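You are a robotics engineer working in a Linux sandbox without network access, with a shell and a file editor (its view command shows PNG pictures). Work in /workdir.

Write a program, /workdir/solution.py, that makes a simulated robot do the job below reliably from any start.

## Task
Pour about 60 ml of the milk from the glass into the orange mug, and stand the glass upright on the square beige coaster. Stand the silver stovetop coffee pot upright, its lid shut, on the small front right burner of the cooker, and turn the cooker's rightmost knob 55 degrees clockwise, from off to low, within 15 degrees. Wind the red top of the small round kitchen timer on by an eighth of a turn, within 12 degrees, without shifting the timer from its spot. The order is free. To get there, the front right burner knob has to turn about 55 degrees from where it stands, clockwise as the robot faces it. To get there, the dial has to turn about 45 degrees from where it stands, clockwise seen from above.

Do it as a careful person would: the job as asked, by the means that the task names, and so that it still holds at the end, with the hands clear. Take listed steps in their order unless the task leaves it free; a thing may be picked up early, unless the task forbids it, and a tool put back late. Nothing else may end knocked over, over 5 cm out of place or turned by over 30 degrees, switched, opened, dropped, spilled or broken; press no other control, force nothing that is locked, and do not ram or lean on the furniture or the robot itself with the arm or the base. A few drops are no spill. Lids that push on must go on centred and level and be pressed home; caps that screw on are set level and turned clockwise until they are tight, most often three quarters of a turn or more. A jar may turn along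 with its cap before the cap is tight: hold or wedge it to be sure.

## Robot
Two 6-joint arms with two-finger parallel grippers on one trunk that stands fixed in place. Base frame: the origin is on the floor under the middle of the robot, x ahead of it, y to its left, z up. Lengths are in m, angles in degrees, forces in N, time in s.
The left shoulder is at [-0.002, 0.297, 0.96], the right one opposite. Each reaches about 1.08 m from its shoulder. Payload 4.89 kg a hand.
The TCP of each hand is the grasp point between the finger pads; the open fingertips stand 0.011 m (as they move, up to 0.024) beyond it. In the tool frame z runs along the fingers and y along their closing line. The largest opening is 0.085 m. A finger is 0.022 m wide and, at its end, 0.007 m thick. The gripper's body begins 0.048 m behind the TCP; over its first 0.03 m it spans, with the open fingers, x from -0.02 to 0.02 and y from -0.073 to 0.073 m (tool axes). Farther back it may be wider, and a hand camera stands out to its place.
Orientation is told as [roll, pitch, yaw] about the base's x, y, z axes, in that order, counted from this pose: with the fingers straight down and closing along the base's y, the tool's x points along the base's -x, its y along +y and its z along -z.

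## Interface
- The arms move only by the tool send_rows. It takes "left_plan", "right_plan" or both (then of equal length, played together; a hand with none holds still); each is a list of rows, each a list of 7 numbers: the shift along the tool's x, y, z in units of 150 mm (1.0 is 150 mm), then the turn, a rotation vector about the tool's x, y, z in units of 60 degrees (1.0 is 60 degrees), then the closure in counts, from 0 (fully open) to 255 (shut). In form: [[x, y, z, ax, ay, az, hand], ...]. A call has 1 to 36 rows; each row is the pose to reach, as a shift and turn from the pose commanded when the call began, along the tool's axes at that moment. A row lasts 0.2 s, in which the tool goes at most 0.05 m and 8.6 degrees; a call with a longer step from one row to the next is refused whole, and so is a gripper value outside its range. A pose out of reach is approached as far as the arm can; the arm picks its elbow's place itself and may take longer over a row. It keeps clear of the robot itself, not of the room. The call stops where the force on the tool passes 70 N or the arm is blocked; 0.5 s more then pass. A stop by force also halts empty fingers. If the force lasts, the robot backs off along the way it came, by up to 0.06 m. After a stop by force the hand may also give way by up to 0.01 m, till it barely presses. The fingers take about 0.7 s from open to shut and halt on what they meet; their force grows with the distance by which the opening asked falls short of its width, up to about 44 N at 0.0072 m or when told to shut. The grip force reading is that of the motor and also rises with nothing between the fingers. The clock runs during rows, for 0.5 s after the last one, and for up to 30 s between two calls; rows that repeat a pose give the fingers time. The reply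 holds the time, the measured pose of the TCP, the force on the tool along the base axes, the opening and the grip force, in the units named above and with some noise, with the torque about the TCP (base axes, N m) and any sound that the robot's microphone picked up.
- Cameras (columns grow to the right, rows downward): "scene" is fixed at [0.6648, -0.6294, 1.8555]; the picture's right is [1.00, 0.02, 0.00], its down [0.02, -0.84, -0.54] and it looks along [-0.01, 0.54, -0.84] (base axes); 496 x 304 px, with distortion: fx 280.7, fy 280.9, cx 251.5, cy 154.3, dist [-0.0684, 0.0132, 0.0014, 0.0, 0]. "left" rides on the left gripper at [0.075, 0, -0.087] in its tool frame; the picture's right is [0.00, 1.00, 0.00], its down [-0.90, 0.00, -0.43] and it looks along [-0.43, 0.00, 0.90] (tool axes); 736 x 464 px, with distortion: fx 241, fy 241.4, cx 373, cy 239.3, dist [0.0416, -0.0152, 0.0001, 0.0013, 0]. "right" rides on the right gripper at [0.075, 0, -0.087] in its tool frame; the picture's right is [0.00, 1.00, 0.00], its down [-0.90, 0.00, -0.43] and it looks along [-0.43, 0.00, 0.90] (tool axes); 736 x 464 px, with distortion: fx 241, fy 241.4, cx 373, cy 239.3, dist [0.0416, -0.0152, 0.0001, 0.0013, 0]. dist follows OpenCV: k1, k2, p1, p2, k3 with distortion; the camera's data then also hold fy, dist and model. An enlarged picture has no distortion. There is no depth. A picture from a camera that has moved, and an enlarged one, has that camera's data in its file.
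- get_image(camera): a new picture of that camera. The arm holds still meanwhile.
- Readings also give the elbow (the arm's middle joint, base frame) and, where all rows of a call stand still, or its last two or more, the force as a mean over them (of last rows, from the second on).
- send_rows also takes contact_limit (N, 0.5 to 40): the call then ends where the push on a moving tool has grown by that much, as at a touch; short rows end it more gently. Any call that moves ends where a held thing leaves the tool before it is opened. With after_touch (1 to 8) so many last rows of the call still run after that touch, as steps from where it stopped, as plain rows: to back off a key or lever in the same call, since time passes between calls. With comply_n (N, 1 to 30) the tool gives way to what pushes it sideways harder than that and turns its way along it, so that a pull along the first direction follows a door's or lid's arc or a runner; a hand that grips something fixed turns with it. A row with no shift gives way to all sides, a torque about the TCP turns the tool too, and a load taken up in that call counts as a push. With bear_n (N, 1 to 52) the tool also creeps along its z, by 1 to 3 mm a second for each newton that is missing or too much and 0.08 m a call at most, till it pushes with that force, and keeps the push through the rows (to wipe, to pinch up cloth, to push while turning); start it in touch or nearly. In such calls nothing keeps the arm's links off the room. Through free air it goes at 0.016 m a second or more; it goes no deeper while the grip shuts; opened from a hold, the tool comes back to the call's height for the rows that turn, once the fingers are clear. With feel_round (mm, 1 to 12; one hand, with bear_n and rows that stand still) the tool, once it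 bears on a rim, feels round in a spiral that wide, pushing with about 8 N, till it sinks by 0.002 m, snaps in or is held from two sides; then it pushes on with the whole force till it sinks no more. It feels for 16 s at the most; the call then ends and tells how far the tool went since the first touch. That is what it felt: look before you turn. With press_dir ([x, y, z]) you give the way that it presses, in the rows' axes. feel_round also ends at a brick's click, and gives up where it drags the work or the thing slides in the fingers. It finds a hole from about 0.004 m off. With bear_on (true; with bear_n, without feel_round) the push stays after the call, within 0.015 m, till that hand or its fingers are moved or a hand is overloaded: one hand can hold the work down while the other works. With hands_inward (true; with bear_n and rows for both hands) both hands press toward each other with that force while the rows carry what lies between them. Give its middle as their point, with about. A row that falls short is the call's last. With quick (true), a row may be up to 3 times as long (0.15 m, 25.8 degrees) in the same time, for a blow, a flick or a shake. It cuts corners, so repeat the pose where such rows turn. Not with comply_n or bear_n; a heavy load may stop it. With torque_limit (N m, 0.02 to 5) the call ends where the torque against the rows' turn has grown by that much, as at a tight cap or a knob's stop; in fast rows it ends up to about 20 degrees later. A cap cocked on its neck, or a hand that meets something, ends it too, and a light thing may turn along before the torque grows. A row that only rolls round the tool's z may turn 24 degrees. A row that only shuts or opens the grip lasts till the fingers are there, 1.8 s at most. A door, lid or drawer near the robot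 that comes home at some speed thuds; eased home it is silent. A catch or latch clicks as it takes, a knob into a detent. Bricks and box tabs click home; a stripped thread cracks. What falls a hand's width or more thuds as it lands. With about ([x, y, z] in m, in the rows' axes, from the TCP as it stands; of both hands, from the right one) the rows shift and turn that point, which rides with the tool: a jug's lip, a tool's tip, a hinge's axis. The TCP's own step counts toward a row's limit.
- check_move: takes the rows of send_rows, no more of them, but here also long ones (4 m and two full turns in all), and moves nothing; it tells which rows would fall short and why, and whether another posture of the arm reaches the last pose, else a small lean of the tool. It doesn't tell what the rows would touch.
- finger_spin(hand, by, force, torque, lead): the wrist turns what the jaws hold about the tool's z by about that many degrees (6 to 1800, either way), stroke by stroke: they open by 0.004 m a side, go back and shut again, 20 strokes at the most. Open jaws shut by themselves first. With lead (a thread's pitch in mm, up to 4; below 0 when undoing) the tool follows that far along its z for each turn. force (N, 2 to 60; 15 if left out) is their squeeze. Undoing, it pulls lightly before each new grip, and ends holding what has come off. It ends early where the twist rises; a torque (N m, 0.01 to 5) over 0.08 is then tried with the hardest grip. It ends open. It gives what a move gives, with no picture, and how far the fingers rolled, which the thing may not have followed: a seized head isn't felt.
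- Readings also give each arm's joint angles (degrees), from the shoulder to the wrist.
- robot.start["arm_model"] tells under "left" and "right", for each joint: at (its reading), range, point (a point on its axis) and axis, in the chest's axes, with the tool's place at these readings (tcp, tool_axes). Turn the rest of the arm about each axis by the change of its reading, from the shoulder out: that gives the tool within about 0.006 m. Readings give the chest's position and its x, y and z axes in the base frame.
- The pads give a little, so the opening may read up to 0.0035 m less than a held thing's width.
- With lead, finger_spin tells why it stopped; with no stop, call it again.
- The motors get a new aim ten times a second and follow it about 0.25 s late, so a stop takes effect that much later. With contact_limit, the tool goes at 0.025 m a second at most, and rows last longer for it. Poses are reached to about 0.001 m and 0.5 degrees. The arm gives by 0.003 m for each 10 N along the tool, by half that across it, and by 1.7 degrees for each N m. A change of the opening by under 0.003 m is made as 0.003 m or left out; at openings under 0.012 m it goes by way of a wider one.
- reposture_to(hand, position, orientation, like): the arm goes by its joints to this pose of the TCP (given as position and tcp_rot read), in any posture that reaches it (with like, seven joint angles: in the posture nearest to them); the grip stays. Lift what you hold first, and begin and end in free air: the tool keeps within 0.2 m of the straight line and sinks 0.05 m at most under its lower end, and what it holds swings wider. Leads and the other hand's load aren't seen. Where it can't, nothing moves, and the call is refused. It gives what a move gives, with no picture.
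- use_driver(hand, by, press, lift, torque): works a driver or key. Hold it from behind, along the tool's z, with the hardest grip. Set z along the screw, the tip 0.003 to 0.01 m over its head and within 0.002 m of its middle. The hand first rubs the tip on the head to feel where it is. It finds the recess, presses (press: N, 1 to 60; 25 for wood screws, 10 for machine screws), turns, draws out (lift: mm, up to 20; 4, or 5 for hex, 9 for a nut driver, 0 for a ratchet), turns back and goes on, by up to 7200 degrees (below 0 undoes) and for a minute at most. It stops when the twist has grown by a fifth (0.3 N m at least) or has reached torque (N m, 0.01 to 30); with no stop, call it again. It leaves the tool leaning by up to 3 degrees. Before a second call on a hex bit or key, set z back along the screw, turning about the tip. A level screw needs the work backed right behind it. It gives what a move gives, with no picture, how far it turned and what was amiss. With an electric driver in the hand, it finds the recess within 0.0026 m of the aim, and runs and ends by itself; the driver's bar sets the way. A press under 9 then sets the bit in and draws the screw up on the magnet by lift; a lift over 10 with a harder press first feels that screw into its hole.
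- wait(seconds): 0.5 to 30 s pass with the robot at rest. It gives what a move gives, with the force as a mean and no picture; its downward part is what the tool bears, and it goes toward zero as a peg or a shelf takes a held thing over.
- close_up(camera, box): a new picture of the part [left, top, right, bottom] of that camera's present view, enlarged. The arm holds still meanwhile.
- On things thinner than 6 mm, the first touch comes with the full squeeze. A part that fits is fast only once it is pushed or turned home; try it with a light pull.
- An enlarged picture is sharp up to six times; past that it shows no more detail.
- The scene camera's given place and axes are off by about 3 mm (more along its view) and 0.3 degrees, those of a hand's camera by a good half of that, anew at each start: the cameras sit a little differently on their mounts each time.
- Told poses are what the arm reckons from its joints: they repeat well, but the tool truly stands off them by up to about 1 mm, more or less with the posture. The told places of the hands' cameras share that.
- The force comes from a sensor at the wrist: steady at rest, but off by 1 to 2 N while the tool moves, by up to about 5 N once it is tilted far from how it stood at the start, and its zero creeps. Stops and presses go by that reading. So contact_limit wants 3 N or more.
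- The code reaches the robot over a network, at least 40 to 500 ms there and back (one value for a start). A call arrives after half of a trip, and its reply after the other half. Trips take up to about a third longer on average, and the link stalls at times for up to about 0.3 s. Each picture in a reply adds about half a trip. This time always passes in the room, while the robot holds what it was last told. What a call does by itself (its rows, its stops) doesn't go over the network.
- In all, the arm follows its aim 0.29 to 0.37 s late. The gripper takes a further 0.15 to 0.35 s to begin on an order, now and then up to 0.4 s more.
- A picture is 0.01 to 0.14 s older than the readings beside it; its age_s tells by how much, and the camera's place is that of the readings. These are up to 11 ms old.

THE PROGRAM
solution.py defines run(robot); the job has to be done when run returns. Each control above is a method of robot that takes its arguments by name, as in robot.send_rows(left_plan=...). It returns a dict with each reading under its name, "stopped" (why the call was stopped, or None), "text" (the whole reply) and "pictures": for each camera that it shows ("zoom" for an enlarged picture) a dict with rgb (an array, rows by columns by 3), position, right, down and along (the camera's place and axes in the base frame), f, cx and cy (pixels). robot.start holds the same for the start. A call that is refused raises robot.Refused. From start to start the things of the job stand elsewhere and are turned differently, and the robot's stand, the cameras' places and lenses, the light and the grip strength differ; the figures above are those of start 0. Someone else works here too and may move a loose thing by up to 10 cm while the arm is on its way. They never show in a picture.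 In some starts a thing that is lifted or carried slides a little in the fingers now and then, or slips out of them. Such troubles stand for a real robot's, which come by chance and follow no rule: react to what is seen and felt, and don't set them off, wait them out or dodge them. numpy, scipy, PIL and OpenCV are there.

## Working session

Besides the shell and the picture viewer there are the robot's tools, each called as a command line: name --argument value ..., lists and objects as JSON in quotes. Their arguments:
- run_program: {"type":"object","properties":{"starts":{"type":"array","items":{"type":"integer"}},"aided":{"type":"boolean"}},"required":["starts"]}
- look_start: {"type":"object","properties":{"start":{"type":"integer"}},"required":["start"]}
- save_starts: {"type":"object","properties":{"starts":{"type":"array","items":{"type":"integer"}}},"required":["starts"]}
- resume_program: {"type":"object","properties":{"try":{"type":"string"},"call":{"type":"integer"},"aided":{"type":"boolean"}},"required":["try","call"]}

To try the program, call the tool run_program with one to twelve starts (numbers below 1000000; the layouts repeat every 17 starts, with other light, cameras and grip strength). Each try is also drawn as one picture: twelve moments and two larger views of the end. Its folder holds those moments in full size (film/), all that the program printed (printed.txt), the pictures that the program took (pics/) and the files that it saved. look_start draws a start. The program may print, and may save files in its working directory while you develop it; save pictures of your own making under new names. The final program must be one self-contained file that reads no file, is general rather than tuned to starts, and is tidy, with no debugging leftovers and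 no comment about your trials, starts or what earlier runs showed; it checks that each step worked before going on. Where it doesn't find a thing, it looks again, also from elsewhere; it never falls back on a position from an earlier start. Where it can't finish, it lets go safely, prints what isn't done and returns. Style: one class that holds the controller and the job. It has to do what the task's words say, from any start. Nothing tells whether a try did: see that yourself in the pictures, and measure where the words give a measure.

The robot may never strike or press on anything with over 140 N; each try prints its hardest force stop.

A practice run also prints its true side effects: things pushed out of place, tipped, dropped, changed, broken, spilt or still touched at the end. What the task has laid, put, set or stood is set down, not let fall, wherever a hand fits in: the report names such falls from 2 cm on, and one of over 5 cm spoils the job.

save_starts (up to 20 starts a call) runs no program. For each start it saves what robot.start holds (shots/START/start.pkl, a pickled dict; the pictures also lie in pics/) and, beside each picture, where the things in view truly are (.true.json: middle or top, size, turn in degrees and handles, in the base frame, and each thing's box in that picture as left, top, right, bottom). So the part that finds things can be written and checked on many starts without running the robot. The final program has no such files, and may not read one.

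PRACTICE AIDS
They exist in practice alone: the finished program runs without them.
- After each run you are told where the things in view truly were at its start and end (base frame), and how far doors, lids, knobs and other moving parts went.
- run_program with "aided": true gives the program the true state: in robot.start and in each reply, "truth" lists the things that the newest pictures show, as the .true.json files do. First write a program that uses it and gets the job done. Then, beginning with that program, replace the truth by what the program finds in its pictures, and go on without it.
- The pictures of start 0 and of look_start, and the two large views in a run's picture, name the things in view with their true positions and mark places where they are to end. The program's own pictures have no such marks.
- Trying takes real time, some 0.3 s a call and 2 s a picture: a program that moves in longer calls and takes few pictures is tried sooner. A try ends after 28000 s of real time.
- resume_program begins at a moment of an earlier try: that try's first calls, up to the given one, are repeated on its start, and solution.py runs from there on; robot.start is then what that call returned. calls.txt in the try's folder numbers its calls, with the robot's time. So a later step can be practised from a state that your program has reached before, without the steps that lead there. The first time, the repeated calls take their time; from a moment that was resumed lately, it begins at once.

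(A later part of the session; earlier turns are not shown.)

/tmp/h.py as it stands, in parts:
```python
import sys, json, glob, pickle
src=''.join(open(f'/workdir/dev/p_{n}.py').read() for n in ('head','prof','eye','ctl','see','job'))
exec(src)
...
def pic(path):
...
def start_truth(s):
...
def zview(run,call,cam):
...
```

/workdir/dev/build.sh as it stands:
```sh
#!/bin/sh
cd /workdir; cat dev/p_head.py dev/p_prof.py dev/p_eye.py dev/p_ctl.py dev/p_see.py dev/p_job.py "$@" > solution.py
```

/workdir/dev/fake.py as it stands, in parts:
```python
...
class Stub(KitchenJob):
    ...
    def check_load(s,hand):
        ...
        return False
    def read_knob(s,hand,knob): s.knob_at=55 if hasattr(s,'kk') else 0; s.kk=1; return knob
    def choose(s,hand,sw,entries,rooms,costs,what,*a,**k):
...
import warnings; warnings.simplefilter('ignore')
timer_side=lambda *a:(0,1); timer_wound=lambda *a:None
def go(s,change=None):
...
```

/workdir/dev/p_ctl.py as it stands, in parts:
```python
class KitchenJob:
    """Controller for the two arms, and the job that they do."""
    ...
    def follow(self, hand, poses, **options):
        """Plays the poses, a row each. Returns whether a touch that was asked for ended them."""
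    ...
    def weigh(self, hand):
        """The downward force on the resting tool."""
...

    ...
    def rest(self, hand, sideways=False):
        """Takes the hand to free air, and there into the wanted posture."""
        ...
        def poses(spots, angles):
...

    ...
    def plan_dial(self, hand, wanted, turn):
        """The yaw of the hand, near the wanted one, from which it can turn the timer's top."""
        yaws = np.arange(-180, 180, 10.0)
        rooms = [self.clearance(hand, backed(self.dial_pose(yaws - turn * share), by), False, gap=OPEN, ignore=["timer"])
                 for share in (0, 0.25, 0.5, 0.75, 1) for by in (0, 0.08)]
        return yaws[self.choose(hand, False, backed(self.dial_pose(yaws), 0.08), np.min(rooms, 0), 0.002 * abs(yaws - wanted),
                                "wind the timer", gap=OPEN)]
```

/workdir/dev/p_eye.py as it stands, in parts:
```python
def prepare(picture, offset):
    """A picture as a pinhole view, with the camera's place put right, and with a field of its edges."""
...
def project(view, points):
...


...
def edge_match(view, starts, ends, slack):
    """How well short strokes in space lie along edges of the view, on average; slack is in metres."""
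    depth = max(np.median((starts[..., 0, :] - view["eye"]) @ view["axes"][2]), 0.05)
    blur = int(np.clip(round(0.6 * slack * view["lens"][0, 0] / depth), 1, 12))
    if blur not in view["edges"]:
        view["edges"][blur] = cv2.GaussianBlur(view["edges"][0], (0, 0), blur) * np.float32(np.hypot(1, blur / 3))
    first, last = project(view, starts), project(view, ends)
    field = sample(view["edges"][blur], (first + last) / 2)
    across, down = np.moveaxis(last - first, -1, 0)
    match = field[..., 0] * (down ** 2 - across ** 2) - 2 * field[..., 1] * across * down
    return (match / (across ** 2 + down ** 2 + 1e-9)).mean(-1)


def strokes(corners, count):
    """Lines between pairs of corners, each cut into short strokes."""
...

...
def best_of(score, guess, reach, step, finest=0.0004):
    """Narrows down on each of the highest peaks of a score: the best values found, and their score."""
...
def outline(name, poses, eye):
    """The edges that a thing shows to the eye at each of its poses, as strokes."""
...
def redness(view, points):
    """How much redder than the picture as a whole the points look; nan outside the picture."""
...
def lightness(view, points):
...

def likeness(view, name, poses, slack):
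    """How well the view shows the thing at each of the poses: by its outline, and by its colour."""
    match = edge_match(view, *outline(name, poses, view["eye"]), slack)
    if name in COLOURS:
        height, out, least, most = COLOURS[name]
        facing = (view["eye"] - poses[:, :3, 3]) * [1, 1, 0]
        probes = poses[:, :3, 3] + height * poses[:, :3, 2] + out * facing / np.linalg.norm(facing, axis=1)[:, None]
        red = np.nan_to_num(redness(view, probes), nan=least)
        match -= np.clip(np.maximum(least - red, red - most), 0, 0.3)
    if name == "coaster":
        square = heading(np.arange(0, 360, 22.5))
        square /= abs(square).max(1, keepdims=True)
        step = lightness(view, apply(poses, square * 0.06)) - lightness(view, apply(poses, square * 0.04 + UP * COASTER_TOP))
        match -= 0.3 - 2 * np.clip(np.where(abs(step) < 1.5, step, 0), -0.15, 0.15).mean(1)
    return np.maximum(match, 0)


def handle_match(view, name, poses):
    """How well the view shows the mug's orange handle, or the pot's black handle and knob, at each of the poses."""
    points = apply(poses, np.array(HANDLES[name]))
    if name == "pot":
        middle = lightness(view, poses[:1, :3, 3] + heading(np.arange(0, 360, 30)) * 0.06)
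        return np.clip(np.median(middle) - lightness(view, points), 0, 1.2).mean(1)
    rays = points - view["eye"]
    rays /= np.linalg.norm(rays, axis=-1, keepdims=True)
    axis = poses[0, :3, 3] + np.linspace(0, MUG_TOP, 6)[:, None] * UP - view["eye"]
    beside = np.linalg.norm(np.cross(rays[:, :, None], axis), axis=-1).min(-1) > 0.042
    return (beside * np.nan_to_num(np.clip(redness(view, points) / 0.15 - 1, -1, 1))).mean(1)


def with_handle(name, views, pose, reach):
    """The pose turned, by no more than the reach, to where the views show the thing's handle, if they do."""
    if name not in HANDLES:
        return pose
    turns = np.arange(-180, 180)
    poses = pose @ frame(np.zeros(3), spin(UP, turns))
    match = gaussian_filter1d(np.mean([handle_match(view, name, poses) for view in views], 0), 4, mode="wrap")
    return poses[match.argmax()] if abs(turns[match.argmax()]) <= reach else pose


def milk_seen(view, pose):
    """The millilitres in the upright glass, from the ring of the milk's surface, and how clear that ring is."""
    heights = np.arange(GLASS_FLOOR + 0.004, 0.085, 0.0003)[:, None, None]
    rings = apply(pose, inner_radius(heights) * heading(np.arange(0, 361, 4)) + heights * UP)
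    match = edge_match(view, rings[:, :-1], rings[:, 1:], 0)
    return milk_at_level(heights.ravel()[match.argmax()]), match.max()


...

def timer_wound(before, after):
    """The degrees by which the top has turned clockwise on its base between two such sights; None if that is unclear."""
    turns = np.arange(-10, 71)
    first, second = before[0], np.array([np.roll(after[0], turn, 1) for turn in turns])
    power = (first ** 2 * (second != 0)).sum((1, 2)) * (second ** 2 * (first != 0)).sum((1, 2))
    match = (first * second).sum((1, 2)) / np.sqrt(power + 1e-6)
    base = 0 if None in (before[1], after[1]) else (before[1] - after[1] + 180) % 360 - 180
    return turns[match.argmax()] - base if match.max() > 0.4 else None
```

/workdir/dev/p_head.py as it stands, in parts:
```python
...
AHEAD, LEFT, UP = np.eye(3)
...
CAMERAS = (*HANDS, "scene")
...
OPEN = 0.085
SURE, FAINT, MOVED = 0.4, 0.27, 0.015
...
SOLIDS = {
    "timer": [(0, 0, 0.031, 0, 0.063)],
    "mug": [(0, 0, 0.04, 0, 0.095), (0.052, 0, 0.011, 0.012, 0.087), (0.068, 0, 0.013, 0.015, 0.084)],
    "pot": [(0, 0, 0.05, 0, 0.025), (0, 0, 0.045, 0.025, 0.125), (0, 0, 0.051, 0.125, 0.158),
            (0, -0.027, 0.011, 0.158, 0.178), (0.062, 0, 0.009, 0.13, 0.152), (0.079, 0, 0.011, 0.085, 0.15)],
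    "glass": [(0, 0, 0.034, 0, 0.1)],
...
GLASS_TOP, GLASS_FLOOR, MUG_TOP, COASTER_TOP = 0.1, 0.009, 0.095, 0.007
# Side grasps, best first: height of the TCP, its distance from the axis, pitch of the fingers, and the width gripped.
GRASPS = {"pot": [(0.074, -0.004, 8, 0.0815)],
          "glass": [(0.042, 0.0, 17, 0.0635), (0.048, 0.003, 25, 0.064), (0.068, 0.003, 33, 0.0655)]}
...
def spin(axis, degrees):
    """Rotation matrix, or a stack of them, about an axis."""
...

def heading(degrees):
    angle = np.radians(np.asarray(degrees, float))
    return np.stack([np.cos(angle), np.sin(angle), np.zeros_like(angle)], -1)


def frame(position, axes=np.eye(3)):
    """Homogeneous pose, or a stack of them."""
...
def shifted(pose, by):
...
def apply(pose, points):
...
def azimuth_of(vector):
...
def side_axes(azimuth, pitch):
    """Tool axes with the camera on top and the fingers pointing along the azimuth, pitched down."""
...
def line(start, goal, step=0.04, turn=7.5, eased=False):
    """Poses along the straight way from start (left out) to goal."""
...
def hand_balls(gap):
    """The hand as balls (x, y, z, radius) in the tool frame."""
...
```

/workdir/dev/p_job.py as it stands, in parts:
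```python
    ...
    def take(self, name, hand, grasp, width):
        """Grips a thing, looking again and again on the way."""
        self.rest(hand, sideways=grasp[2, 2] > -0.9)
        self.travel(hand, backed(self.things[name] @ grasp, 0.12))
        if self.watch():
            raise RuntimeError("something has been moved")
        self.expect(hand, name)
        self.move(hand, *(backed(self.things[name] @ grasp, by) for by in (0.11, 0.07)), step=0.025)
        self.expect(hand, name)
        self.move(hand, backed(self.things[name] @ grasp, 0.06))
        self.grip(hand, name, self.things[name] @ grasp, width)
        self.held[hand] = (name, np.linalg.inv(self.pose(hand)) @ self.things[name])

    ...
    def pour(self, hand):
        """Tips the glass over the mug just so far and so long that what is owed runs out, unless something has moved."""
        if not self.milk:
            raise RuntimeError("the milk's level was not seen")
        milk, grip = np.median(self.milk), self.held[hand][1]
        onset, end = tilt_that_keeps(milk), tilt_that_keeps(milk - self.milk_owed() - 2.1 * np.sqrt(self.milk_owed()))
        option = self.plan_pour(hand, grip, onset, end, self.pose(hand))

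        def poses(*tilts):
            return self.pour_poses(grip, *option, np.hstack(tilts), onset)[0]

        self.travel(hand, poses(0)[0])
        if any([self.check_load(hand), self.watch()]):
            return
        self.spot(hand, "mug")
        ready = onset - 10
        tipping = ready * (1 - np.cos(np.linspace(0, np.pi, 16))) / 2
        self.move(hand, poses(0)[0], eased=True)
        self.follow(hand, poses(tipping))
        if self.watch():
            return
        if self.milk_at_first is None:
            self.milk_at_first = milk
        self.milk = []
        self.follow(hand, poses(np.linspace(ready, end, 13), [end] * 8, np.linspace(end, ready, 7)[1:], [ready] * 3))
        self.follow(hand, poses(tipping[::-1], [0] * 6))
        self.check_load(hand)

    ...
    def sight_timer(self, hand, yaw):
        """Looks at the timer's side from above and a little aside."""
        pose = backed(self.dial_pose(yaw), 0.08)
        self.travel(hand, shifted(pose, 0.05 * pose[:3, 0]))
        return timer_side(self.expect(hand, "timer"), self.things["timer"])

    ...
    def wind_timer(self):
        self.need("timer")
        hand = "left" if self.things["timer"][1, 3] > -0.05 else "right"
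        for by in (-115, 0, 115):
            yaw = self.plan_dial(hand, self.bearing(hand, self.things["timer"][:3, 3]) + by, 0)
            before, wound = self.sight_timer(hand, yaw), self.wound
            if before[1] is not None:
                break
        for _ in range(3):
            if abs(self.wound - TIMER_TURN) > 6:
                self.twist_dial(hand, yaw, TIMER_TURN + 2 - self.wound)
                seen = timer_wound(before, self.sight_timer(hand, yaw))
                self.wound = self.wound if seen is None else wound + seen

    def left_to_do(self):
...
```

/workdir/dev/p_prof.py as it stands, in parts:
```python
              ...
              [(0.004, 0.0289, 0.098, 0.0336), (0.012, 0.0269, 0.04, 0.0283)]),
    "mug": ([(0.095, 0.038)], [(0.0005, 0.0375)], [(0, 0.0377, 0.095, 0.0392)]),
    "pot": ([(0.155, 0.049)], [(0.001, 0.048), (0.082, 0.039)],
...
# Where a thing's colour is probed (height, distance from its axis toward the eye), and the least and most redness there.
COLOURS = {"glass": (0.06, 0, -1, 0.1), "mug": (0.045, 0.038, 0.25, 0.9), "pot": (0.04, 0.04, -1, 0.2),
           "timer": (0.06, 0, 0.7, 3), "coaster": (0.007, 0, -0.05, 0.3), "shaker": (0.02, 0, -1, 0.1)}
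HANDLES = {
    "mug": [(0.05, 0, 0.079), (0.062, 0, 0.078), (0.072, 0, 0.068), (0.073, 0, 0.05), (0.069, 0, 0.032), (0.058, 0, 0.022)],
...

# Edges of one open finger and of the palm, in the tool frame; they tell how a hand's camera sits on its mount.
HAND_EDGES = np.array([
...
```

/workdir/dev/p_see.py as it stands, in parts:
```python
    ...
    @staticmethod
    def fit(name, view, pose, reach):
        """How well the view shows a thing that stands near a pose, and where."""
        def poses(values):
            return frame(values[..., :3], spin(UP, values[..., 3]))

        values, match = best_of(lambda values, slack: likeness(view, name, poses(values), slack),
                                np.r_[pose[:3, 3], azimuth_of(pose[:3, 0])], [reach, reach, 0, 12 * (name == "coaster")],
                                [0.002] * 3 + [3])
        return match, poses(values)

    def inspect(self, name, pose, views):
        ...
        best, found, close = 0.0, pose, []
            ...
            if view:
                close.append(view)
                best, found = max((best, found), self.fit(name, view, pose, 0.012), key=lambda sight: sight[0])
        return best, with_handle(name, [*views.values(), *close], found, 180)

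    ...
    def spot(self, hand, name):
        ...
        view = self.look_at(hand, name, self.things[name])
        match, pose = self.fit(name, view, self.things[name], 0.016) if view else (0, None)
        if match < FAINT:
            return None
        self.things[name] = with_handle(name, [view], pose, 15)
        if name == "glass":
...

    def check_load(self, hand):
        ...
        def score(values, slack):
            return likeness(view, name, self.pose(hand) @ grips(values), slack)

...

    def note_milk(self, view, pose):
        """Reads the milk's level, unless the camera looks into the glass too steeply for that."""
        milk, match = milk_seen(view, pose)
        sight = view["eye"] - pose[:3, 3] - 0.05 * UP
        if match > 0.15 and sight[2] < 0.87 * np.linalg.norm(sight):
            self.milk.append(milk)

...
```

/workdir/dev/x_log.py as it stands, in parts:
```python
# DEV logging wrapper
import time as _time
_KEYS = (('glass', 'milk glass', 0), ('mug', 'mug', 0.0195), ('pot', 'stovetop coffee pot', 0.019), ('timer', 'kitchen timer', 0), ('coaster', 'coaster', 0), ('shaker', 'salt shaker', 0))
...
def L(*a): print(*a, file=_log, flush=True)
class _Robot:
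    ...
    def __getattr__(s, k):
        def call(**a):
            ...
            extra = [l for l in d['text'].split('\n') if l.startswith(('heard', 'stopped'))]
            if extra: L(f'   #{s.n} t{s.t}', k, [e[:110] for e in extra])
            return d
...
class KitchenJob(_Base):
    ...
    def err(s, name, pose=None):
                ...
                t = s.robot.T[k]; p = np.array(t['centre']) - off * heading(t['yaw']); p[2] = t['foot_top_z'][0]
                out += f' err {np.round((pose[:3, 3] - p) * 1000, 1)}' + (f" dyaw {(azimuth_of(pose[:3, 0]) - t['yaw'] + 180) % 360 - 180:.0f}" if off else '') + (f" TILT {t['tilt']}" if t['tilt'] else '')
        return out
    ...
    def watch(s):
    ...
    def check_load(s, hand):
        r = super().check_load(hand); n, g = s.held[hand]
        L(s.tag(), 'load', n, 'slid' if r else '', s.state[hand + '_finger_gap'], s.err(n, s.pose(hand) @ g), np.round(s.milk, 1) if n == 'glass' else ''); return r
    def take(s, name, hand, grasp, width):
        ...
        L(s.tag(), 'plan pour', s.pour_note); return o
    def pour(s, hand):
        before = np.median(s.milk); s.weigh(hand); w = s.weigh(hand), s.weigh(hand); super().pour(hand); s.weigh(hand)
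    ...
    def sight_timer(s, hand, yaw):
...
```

View /tmp/m.png

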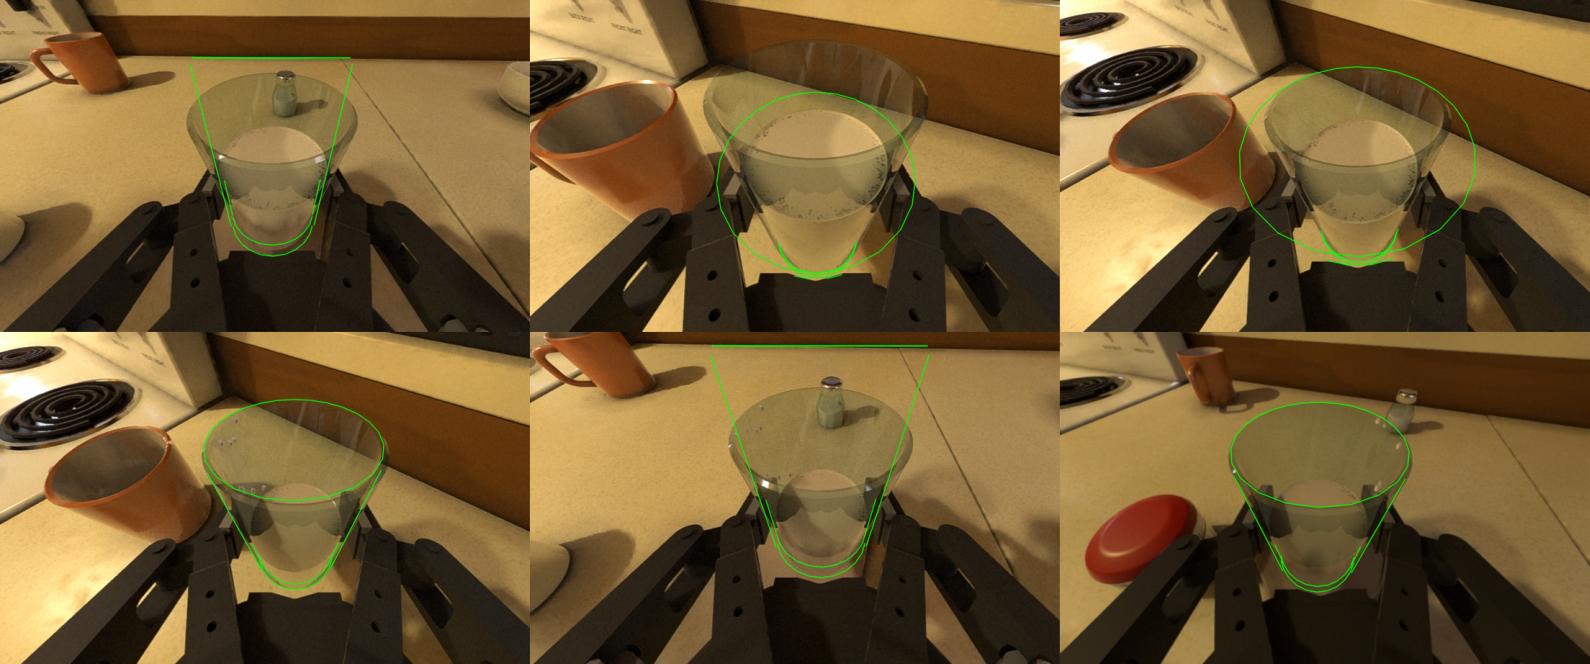

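```bash
cd /workdir; cat > dev/ed.py <<'E'
def sub(path, old, new, n=1):
    s=open(path).read(); assert s.count(old)>=1, (path, old); open(path,'w').write(s.replace(old,new) if n==0 else s.replace(old,new,n))
def between(path, a, b, new):
    s=open(path).read(); i=s.index(a); j=s.index(b,i) if b else len(s); open(path,'w').write(s[:i]+new+s[j:])
H,P,E,C,S,J=[f'/workdir/dev/p_{n}.py' for n in ('head','prof','eye','ctl','see','job')]
X='/workdir/dev/x_log.py'; F='/workdir/dev/fake.py'
E
python3 - <<'E'
exec(open('/workdir/dev/ed.py').read())
sub(E,'''    return (match / (across ** 2 + down ** 2 + 1e-9)).mean(-1)''','''    length = np.hypot(across, down) + 1e-6
    return (match / length).sum(-1) / length.sum(-1)''')
sub(E,'lie along edges of the view, on average; slack','lie along edges of the view, over their length; slack')
E
cat > /tmp/a.py <<'E'
exec(open('/tmp/h.py').read())
import re
items=[]
for d in sorted(glob.glob('/workdir/runs/00[89]_*')):
    run=d.split('/')[-1]; w=None
    for l in open(d+'/log.txt'):
        if 'take glass' in l: w=float(l.split()[-1]); cam=l.split()[4]
        if ' load glass' in l:
            g=[g for g in GRASPS['glass'] if g[3]==w][0]
            items.append((run,int(l.split()[0][1:]),cam,np.linalg.inv(frame([-g[1],0,g[0]],side_axes(0,g[2])))))
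def test():
  for run,c,cam,grip in items:
    v=zview(run,c,cam); P=v['tool']
    def grips(values): return frame(np.zeros(3), spin(LEFT, values[..., 3])) @ grip @ frame(values[..., :3])
    def score(values, slack): return edge_match(v,*outline('glass',P@grips(values),v['eye']),slack)
    a,m=best_of(score,np.zeros(4),[0.003, 0.001, 0.002, 2], [0.001, 0.001, 0.001, 1])
    def far(values,slack): return score(values,slack)*((abs(values[:,2]-a[2])>0.005)|(abs(values[:,3]-a[3])>5))
    b,m2=best_of(far,np.zeros(4),[0.006, 0, 0.02, 12], [0.002, 0.002, 0.002, 2])
    print(run,c,(a*[1e3,1e3,1e3,1]).round(1),round(m,2),(b*[1e3,1e3,1e3,1]).round(1),round(m2,2))
test()
E
python3 /tmp/a.py
```

```text
008_start26 48 [1.6 0.2 0.8 0.4] 0.46 [ 3.6  0.  -5.7  0.3] 0.38
008_start26 50 [ 3.4  1.  -1.4  1. ] 0.41 [ 3.7  0.  -6.6  0.5] 0.34
008_start26 62 [ 2.6  1.4 -1.   0.4] 0.42 [ 6.8  0.  -5.6  5.7] 0.35
008_start26 64 [ 3.8  0.6 -1.8 -0.4] 0.5 [ 4.3  0.  -6.9 -0.5] 0.41
009_start17 63 [-1.4  0.   1.  -0.4] 0.52 [ 0.6  0.  -8.2 -3.6] 0.39
009_start17 68 [-2.   0.   1.4 -0.6] 0.46 [  0.6   0.  -17.8  -0.7] 0.31
009_start17 86 [-1.4  0.   1.4 -0.4] 0.46 [ 1.4  0.   1.2 -6.5] 0.38
009_start17 91 [-1.   0.  -1.6 -1. ] 0.48 [-2.   0.   4.  -1.7] 0.38
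009_start33 81 [-1.4  0.  -0.2 -1. ] 0.62 [-1.1  0.  -6.2 -3.6] 0.46
009_start33 86 [-1.4  0.  -0.6 -1. ] 0.57 [ 1.9  0.  -1.1 -6.4] 0.43
009_start33 101 [-1.4  0.  -0.2 -1. ] 0.54 [ 1.9  0.  -1.1 -6.4] 0.44
009_start33 106 [-1.2  0.  -0.4 -1. ] 0.58 [ 0.6  0.  -6.2 -2.2] 0.4
009_start35 53 [-0.6  0.   1.4 -0.6] 0.61 [ 2.2  0.   0.9 -6. ] 0.45
009_start35 58 [-0.6  0.   1.  -0.6] 0.54 [ 1.9  0.   0.9 -5.7] 0.39
009_start35 80 [-0.4  0.   1.6 -0.8] 0.58 [ 2.2  0.   2.  -7. ] 0.39
009_start35 85 [ 0.2  0.   1.8 -0.4] 0.6 [ 1.2  0.  -3.4 -2.5] 0.43
009_start43 87 [ 0.  0.  2. -1.] 0.53 [-0.1  0.   2.3 -6.1] 0.33
009_start43 89 [ 0.   0.   2.4 -0.6] 0.47 [ 1.7  0.  -4.8 -2.6] 0.36
009_start43 140 [ 1.2  0.   1.4 -0.4] 0.45 [ -2.2   0.   17.4 -14.2] 0.37
009_start43 145 [ 1.2  0.   1.4 -0.4] 0.41 [ 1.7  0.  -5.4 -4. ] 0.31
009_start43 162 [ 1.2  0.   1.  -0.4] 0.43 [ 1.7  0.  -5.4 -4. ] 0.31
009_start43 174 [1.6 0.  1.  1. ] 0.4 [ 0.4  0.   2.6 -4.9] 0.29
009_start43 179 [1.6 0.  1.4 1.4] 0.39 [ 3.2  0.  -4.2 -0.5] 0.28
```

```bash
cd /workdir; python3 - <<'E'
exec(open('/workdir/dev/ed.py').read())
between(E,'def handle_match','def with_handle','''def handle_match(view, name, poses):
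    """How well the view shows the mug's orange handle, or the pot's black one, at each of the poses."""
    radius, bends = HANDLES[name]
    starts, ends = (apply(poses, points) for points in strokes(np.stack([bends[:-1], bends[1:]], 1), 2))
    middles = (starts + ends) / 2
    rays = middles - view["eye"]
    aside = np.cross(rays, ends - starts)
    aside *= radius / np.linalg.norm(aside, axis=-1, keepdims=True)
    edges = sum(edge_match(view, (starts + by)[:, :, None], (ends + by)[:, :, None], 0.003) for by in (aside, -aside))
    if name == "pot":
        around = lightness(view, poses[:1, :3, 3] + heading(np.arange(0, 360, 30)) * 0.06)
        coloured = lightness(view, middles) < np.median(around) - 0.4
    else:
        coloured = redness(view, middles) > 0.15
    before = middles[:, :, None] - np.linspace(0.01, 0.15, 15)[:, None] * (rays / np.linalg.norm(rays, axis=-1)[..., None])[:, :, None]
    before -= poses[0, :3, 3]
    hidden = ((np.hypot(before[..., 0], before[..., 1]) < 0.042) & (before[..., 2] < max(part[4] for part in SOLIDS[name][:3]))).any(-1)
    return (np.where(coloured, edges, -0.4) * ~hidden).mean(1)


''')
between(P,'HANDLES = {','# Edges of one','''
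# Handles: their radius, and the bends of their middle line.
HANDLES = {"mug": (0.0055, [(0.044, 0, 0.08), (0.062, 0, 0.078), (0.072, 0, 0.068), (0.073, 0, 0.05), (0.069, 0, 0.032),
                            (0.058, 0, 0.022), (0.044, 0, 0.018)]),
           "pot": (0.008, [(0.053, 0, 0.141), (0.074, 0, 0.138), (0.078, 0, 0.122), (0.079, 0, 0.108), (0.079, 0, 0.094)])}

''')
E
cat > /tmp/a.py <<'E'
exec(open('/tmp/h.py').read())
import re,os
if not os.path.exists('/tmp/hset.pkl'):
    S_=[]
    for d in sorted(glob.glob('/workdir/runs/00[689]_*')):
        run=d.split('/')[-1]; s=int(run.split('start')[1]); Z=sorted(glob.glob(d+'/pics/*_zoom.png'))
        S_.append((run,s,Z[:3],Z[3:9] if run[2]!='6' else []))
    for s in range(17): S_.append((f'shot{s}',s,[f'/workdir/shots/{s}/pics/000_{c}.png' for c in CAMERAS],[]))
    pickle.dump(S_,open('/tmp/hset.pkl','wb'))
def load():
    out=[]
    for run,s,ov,close in pickle.load(open('/tmp/hset.pkl','rb')):
        vs=[prepare(pic(f),np.zeros(3)) for f in ov]; cs=[prepare(pic(f),np.zeros(3)) for f in close]
        for n in ('mug','pot'):
            T=start_truth(s)[n]
            own=[c for c in cs if abs(project(c,T[:3,3]+0.06*UP)-np.array(c['shades'].shape[1::-1])/2).max()<60]
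            m,pose=KitchenJob.fit(n,(own or [max(vs,key=lambda v:likeness(v,n,T[None],0.006))])[0],T,0.006)
            out.append((run,n,vs+own[:1],pose))
    return out
D=load()
def test():
    for n in ('mug','pot'):
        e=[(azimuth_of(with_handle(n,vs,pose,180)[:3,0])-azimuth_of(pose[:3,0])+180)%360-180 for run,k,vs,pose in D if k==n]
        print(n,np.round(e).astype(int))
test()
E
python3 /tmp/a.py
```

```text
mug [   4    1    0    0    1    0    4    1    0    1    1   -1    0    1   -1   -1    0   -1    7    0   -2   -1    2   -2  148    2    1 -102   -2   -7    1  -12    3    1    1]
pot [  1  -2   1   0  -1  -2  -5  -2  -5   1  -1   0   3  -1   1   0  -4  -4   2  -3 -22   1  -5  -3  -1   4  -1   0   0   5  -1   3   3   9  -2]
```

```bash
cd /workdir; python3 - <<'E'
exec(open('/workdir/dev/ed.py').read())
between(E,'def likeness','def handle_match','''def likeness(view, name, poses, slack, coloured=True):
    """How well the view shows the thing at each of the poses: by its outline, and by its colour."""
    match = edge_match(view, *outline(name, poses, view["eye"]), slack)
    if coloured and name in COLOURS:
        height, out, least, most = COLOURS[name]
        around = heading(azimuth_of(view["eye"] - poses[:, None, :3, 3]) + [-40, 0, 40])
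        red = np.nan_to_num(redness(view, poses[:, None, :3, 3] + height * UP + out * around), nan=least)
        match -= np.clip(np.maximum(least - red, red - most), 0, 0.3).min(1)
    if name == "coaster":
        square = heading(np.arange(0, 360, 22.5))
        square /= abs(square).max(1, keepdims=True)
        step = lightness(view, apply(poses, square * 0.06)) - lightness(view, apply(poses, square * 0.04 + UP * COASTER_TOP))
        match -= 0.3 - 2 * np.clip(np.where(abs(step) < 1.5, step, 0), -0.15, 0.15).mean(1)
    return np.maximum(match, 0)


''')
between(E,'    before = middles[:, :, None]','def milk_seen','''    sight = middles - poses[0, :3, 3] - np.linspace(0.01, 0.15, 15)[:, None, None, None] * unit(rays)
    hidden = (np.hypot(sight[..., 0], sight[..., 1]) < 0.042) & (sight[..., 2] < bends[0][2] + 0.015)
    return (np.where(coloured, edges, -0.4) * ~hidden.any(0)).mean(1)


def with_handle(name, views, pose, least=-1.0):
    """The pose turned to where the views show the thing's handle best, if they show it well enough."""
    if name not in HANDLES:
        return pose
    poses = pose @ frame(np.zeros(3), spin(UP, np.arange(360)))
    match = gaussian_filter1d(np.mean([handle_match(view, name, poses) for view in views], 0), 2, mode="wrap")
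    return poses[match.argmax()] if match.max() > least else pose


''')
sub(E,'''    aside = np.cross(rays, ends - starts)
    aside *= radius / np.linalg.norm(aside, axis=-1, keepdims=True)
''','''    aside = radius * unit(np.cross(rays, ends - starts))
''')
sub(H,'def heading(','''def unit(vectors):
    return vectors / np.linalg.norm(vectors, axis=-1, keepdims=True)


def heading(''')
sub(P,'''COLOURS = {"glass": (0.06, 0, -1, 0.1), "mug": (0.045, 0.038, 0.25, 0.9), "pot": (0.04, 0.04, -1, 0.2),
           "timer": (0.06, 0, 0.7, 3), "coaster": (0.007, 0, -0.05, 0.3), "shaker": (0.02, 0, -1, 0.1)}''',
'''COLOURS = {"glass": (0.06, 0.01, -1, 0.1), "mug": (0.06, 0.038, 0.25, 0.9), "pot": (0.04, 0.04, -1, 0.2),
           "timer": (0.06, 0.01, 0.7, 3), "coaster": (0.007, 0.035, -0.05, 0.3), "shaker": (0.02, 0, -1, 0.1)}''')
sub(P,'"mug": ([(0.095, 0.038)], [(0.0005, 0.0375)], [(0, 0.0377, 0.095, 0.0392)])','"mug": ([(0.0945, 0.0375), (0.094, 0.041)], [(0.0005, 0.038)], [(0, 0.0383, 0.095, 0.04)])')
sub(H,'"mug": [(0, 0, 0.04, 0, 0.095)','"mug": [(0, 0, 0.0415, 0, 0.095)')
sub(H,'"pot": [(0.074, -0.004, 8, 0.0815)]','"pot": [(0.084, -0.002, 8, 0.081)]')
sub(S,'def fit(name, view, pose, reach):','def fit(name, view, pose, reach, coloured=True):')
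sub(S,'likeness(view, name, poses(values), slack),\n','likeness(view, name, poses(values), slack, coloured),\n')
sub(S,'[*views.values(), *close], found, 180)','[*views.values(), *close], found)')
sub(S,'self.things[name], 0.016) if view','self.things[name], 0.016, False) if view')
sub(S,'with_handle(name, [view], pose, 15)','with_handle(name, [view], pose, 0.3)')
between(S,'            return likeness(view, name, self.pose(hand) @ grips(values), slack)','    def note_milk','''            return likeness(view, name, self.pose(hand) @ grips(values), slack, False)

        near, match = best_of(score, np.zeros(4), [0.003, 0.001, 0.002, 1], [0.001, 0.001, 0.001, 1])
        far, better = best_of(score, [0, near[1], -0.012, 0], [0.008, 0, 0.016, 12], [0.002, 0.002, 0.002, 2])
        slid = better > max(match + 0.04, FAINT)
        if slid:
            self.held[hand] = (name, grips(far))
        self.note_milk(view, self.pose(hand) @ grips(far if slid else near))
        return slid

''')
sub(S,'''        """Reads the milk's level, unless the camera looks into the glass too steeply for that."""
        milk, match = milk_seen(view, pose)
        sight = view["eye"] - pose[:3, 3] - 0.05 * UP
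        if match > 0.15 and sight[2] < 0.87 * np.linalg.norm(sight):''','''        """Reads the milk's level, unless the glass is tilted or the camera looks into it too steeply."""
        milk, match = milk_seen(view, pose)
        if match > 0.15 and pose[2, 2] > 0.998 and unit(view["eye"] - pose[:3, 3] - 0.05 * UP)[2] < 0.87:''')
sub(J,'''        self.rest(hand, sideways=grasp[2, 2] > -0.9)
''','''        self.rest(hand, sideways=grasp[2, 2] > -0.9)
        self.gap[hand] = OPEN
''')
sub(J,'''        self.follow(hand, poses(tipping))
        if self.watch():
            return
''','''        self.follow(hand, poses(tipping))
        if any([self.check_load(hand), self.watch()]):
            return
''')
sub(J,'for by in (-115, 0, 115):','for by in (0, -95, 95, 170):')
sub(J,'shifted(pose, 0.05 * pose[:3, 0])','shifted(pose, 0.06 * pose[:3, 0])')
sub(C,'0.002 * abs(yaws - wanted)','0.006 * abs((yaws - wanted + 180) % 360 - 180)')
sub(E,'def timer_wound(before, after):\n    """The degrees by which the top has turned clockwise on its base between two such sights; None if that is unclear."""','def timer_wound(before, after, expected):\n    """The degrees by which the top has turned clockwise on its base between two such sights."""')
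sub(E,'''np.sqrt(power + 1e-6)
''','''np.sqrt(power + 1e-6) - 0.15 * (abs(turns - expected) > 3)
''')
sub(E,'return turns[match.argmax()] - base if match.max() > 0.4 else None','return (turns[match.argmax()] if match.max() > 0.4 else expected) - base')
sub(J,'''                seen = timer_wound(before, self.sight_timer(hand, yaw))
                self.wound = self.wound if seen is None else wound + seen
''','''                self.wound = wound + timer_wound(before, self.sight_timer(hand, yaw), self.wound - wound)
''')
sub(F,'timer_wound=lambda *a:None','timer_wound=lambda *a:a[2]')
between(X,'    def pour(s','    def read_knob','''    def follow(s, hand, poses, **o):
        tipping = len(poses) in (16, 22) and hand in s.held and s.held[hand][0] == 'glass' and sys._getframe(1).f_code.co_name == 'pour'
        if tipping and len(poses) == 16: s.weigh(hand); s.w = [s.weigh(hand), s.weigh(hand)]
        r = super().follow(hand, poses, **o)
        if tipping and len(poses) == 22: s.w += [s.weigh(hand), s.weigh(hand)]
        return r
    def pour(s, hand):
        before, s.w = np.median(s.milk), []; super().pour(hand)
        print('pour', s.pour_note, f'milk {before:.1f} ->', np.round(s.milk, 1), 'N', np.round(s.w, 2))
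''')
sub(X,'import time as _time','import time as _time, sys')
sub(X,"n, g = s.held[hand]\n","n, g = s.held[hand]; c = s.pose(hand) @ g\n")
sub(X,"s.err(n, s.pose(hand) @ g), np.round(s.milk, 1) if n == 'glass' else '')","s.err(n, c), f'tilt {np.degrees(np.arccos(min(c[2, 2], 1))):.0f}', np.round(s.milk[-1:], 1) if n == 'glass' else '')")
sub(X,"out += f' err {np.round((pose[:3, 3] - p) * 1000, 1)}'","p[:2] -= (0.05 * pose[:2, 2] if n == 'glass' else 0)\n                out += f' err {np.round((pose[:3, 3] - p) * 1000, 1)}'")
sub(X,"L(f'   #{s.n} t{s.t}', k, [e[:110] for e in extra])","L(f'   #{s.n} t{s.t}', [e[:90].replace(': the force on the tool changed by as much as was asked; the commanded pose now', '')[:60] for e in extra])")
E
dev/build.sh dev/x_log.py; python3 /tmp/a.py 2>&1 | tail -3; sed -i 's/with_handle(n,vs,pose,180)/with_handle(n,vs,pose)/' /tmp/a.py;  python3 /tmp/a.py; cat > /tmp/b.py <<'E'
exec(open('/tmp/h.py').read())
for run,c in (('009_start17',72),('009_start35',72),('009_start33',93),('009_start43',166),('008_start26',57)):
    v=zview(run,c,'right'); T=start_truth(int(run.split('start')[1]))['mug']
    m,p=KitchenJob.fit('mug',v,shifted(T,[.005,-.004,0]),0.016,False); q=with_handle('mug',[v],p)
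    print(run,round(m,2),(p-T)[:2,3]*1000, azimuth_of(q[:3,0])-azimuth_of(T[:3,0]), handle_match(v,'mug',q[None]))
b=hand_balls(OPEN); g=frame([0.002,0,0.084],side_axes(0,8)); c=apply(g,b[:,:3])
r=np.interp(c[:,2],[0,.06,.066,.082,.088,.15,.158,.16],[.0485,.039,.0402,.0402,.0378,.049,.051,0])
print(np.sort(np.hypot(c[:,0],c[:,1])-r-b[:,3])*1000)
E
python3 /tmp/b.py; python3 dev/fake.py 2>&1 | cut -c1-250 | sed 's/set_down_[a-z]*:[lr][0-9]* //g; s/turn_knob.*wind/wind/'
```

```text
mug [0 0 0 0 0 0 0 0 0 0 0 0 0 0 0 0 0 0 0 0 0 0 0 0 0 0 0 0 0 0 0 0 0 0 0]
pot [0 0 0 0 0 0 0 0 0 0 0 0 0 0 0 0 0 0 0 0 0 0 0 0 0 0 0 0 0 0 0 0 0 0 0]
mug [  5   1   0   1  -2   0   2  -2   0   2   1   1  -1   1  -1   0   0   0  10   1  -4   0   2   0 146   3   2   1  -1  -4   0 -15   3  -2   1]
pot [  0  -2   0   0  -1  -2  -2  -2  -4   0   0  -1   4  -1  -1   0  -3  -3   3  -3 -22   1  -5  -2   0   3  -1  -1   0   3 136   5   2   9  -2]
009_start17 0.54 [ 2.68 -3.68] -2.0 [0.765]
009_start35 0.62 [-1.8  1.2] 2.0 [0.168]
009_start33 0.65 [-0.12  1.2 ] -1.000000000000007 [0.237]
009_start43 0.69 [-1.48  1.68] -72.00000000000003 [0.015]
008_start26 0.5 [ 1.48 -2.  ] -111.00000000000004 [0.137]
[ 1.341  1.341  1.976  1.976  2.786  2.786  3.095  3.095  3.886  3.886  4.39   4.39   4.847  4.847 10.501 10.501 12.938 12.938 14.61  19.38  19.38  27.175 31.838 31.838 41.563 43.805 43.805 44.731
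 58.618]
0 [] sim 154 cpu 1 way:23 take_pot:l27 pot:l81.0/ take_glass:r14 pour:r33 gamma:-80 lift 13 glass:r63.5/ wind_timer:r34 [] []
1 [] sim 146 cpu 1 way:19 take_pot:l16 pot:l81.0/ take_glass:r14 pour:r38 gamma:60 lift 12 glass:r63.5/ wind_timer:r46 [] []
2 [] sim 151 cpu 1 way:21 take_pot:l42 pot:l81.0/ take_glass:r14 pour:r37 gamma:-70 lift 13 glass:r63.5/ wind_timer:r46 [] []
3 [] sim 151 cpu 2 take_pot:l31 turn_pot:l49 swing:54 pot:l16.0/l81.0/ way:19 take_glass:r14 pour:r37 gamma:50 lift 13 glass:r63.5/ wind_timer:r46 [] []
4 [] sim 138 cpu 2 take_pot:l41 pot:l81.0/ way:20 take_glass:r14 pour:r20 gamma:-50 lift 13 glass:r63.5/ wind_timer:r41 [] []
5 [] sim 153 cpu 2 way:17 take_pot:l17 pot:l81.0/ take_glass:r14 pour:r38 gamma:-60 lift 12 glass:r63.5/ wind_timer:r46 [] []
6 [] sim 147 cpu 1 way:22 take_pot:l38 pot:l81.0/ take_glass:r14 pour:r38 gamma:70 lift 12 glass:r63.5/ wind_timer:r46 [] []
7 [] sim 145 cpu 1 way:25 take_pot:l40 pot:l81.0/ take_glass:r14 pour:r38 gamma:60 lift 12 glass:r63.5/ wind_timer:r30 [] []
8 [] sim 148 cpu 1 way:25 take_pot:r19 pot:r81.0/ take_glass:r14 pour:r37 gamma:60 lift 12 glass:r63.5/ wind_timer:r46 [] []
9 [] sim 154 cpu 2 take_pot:l39 turn_pot:l39 swing:-112 pot:l16.0/l81.0/ way:24 take_glass:r22 pour:r26 gamma:80 lift 24 glass:r65.5/ wind_timer:r46 [] []
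10 [] sim 144 cpu 1 way:23 take_pot:l16 pot:l81.0/ take_glass:r14 pour:r38 gamma:50 lift 12 glass:r63.5/ wind_timer:r46 [] []
11 [] sim 146 cpu 1 way:22 take_pot:l37 pot:l81.0/ take_glass:r14 pour:r37 gamma:70 lift 13 glass:r63.5/ wind_timer:l46 [] []
12 [] sim 146 cpu 1 way:25 take_pot:l19 pot:l81.0/ take_glass:r14 pour:r37 gamma:60 lift 13 glass:r63.5/ wind_timer:r46 [] []
13 [] sim 152 cpu 1 way:20 take_pot:l38 pot:l81.0/ take_glass:r12 pour:r38 gamma:-80 lift 12 glass:r63.5/ wind_timer:r46 [] []
14 [] sim 144 cpu 1 way:25 take_pot:l40 pot:l81.0/ take_glass:r14 pour:r37 gamma:60 lift 13 glass:r63.5/ wind_timer:r46 [] []
15 [] sim 154 cpu 1 way:13 take_pot:l13 pot:l81.0/ take_glass:r14 pour:r36 gamma:-60 lift 12 glass:r63.5/ wind_timer:r46 [] []
16 [] sim 167 cpu 1 way:23 take_pot:l39 turn_pot:l30 swing:-124 pot:l16.0/l81.0/ take_glass:r14 pour:r37 gamma:60 lift 13 glass:r63.5/ wind_timer:r33 [] []
```

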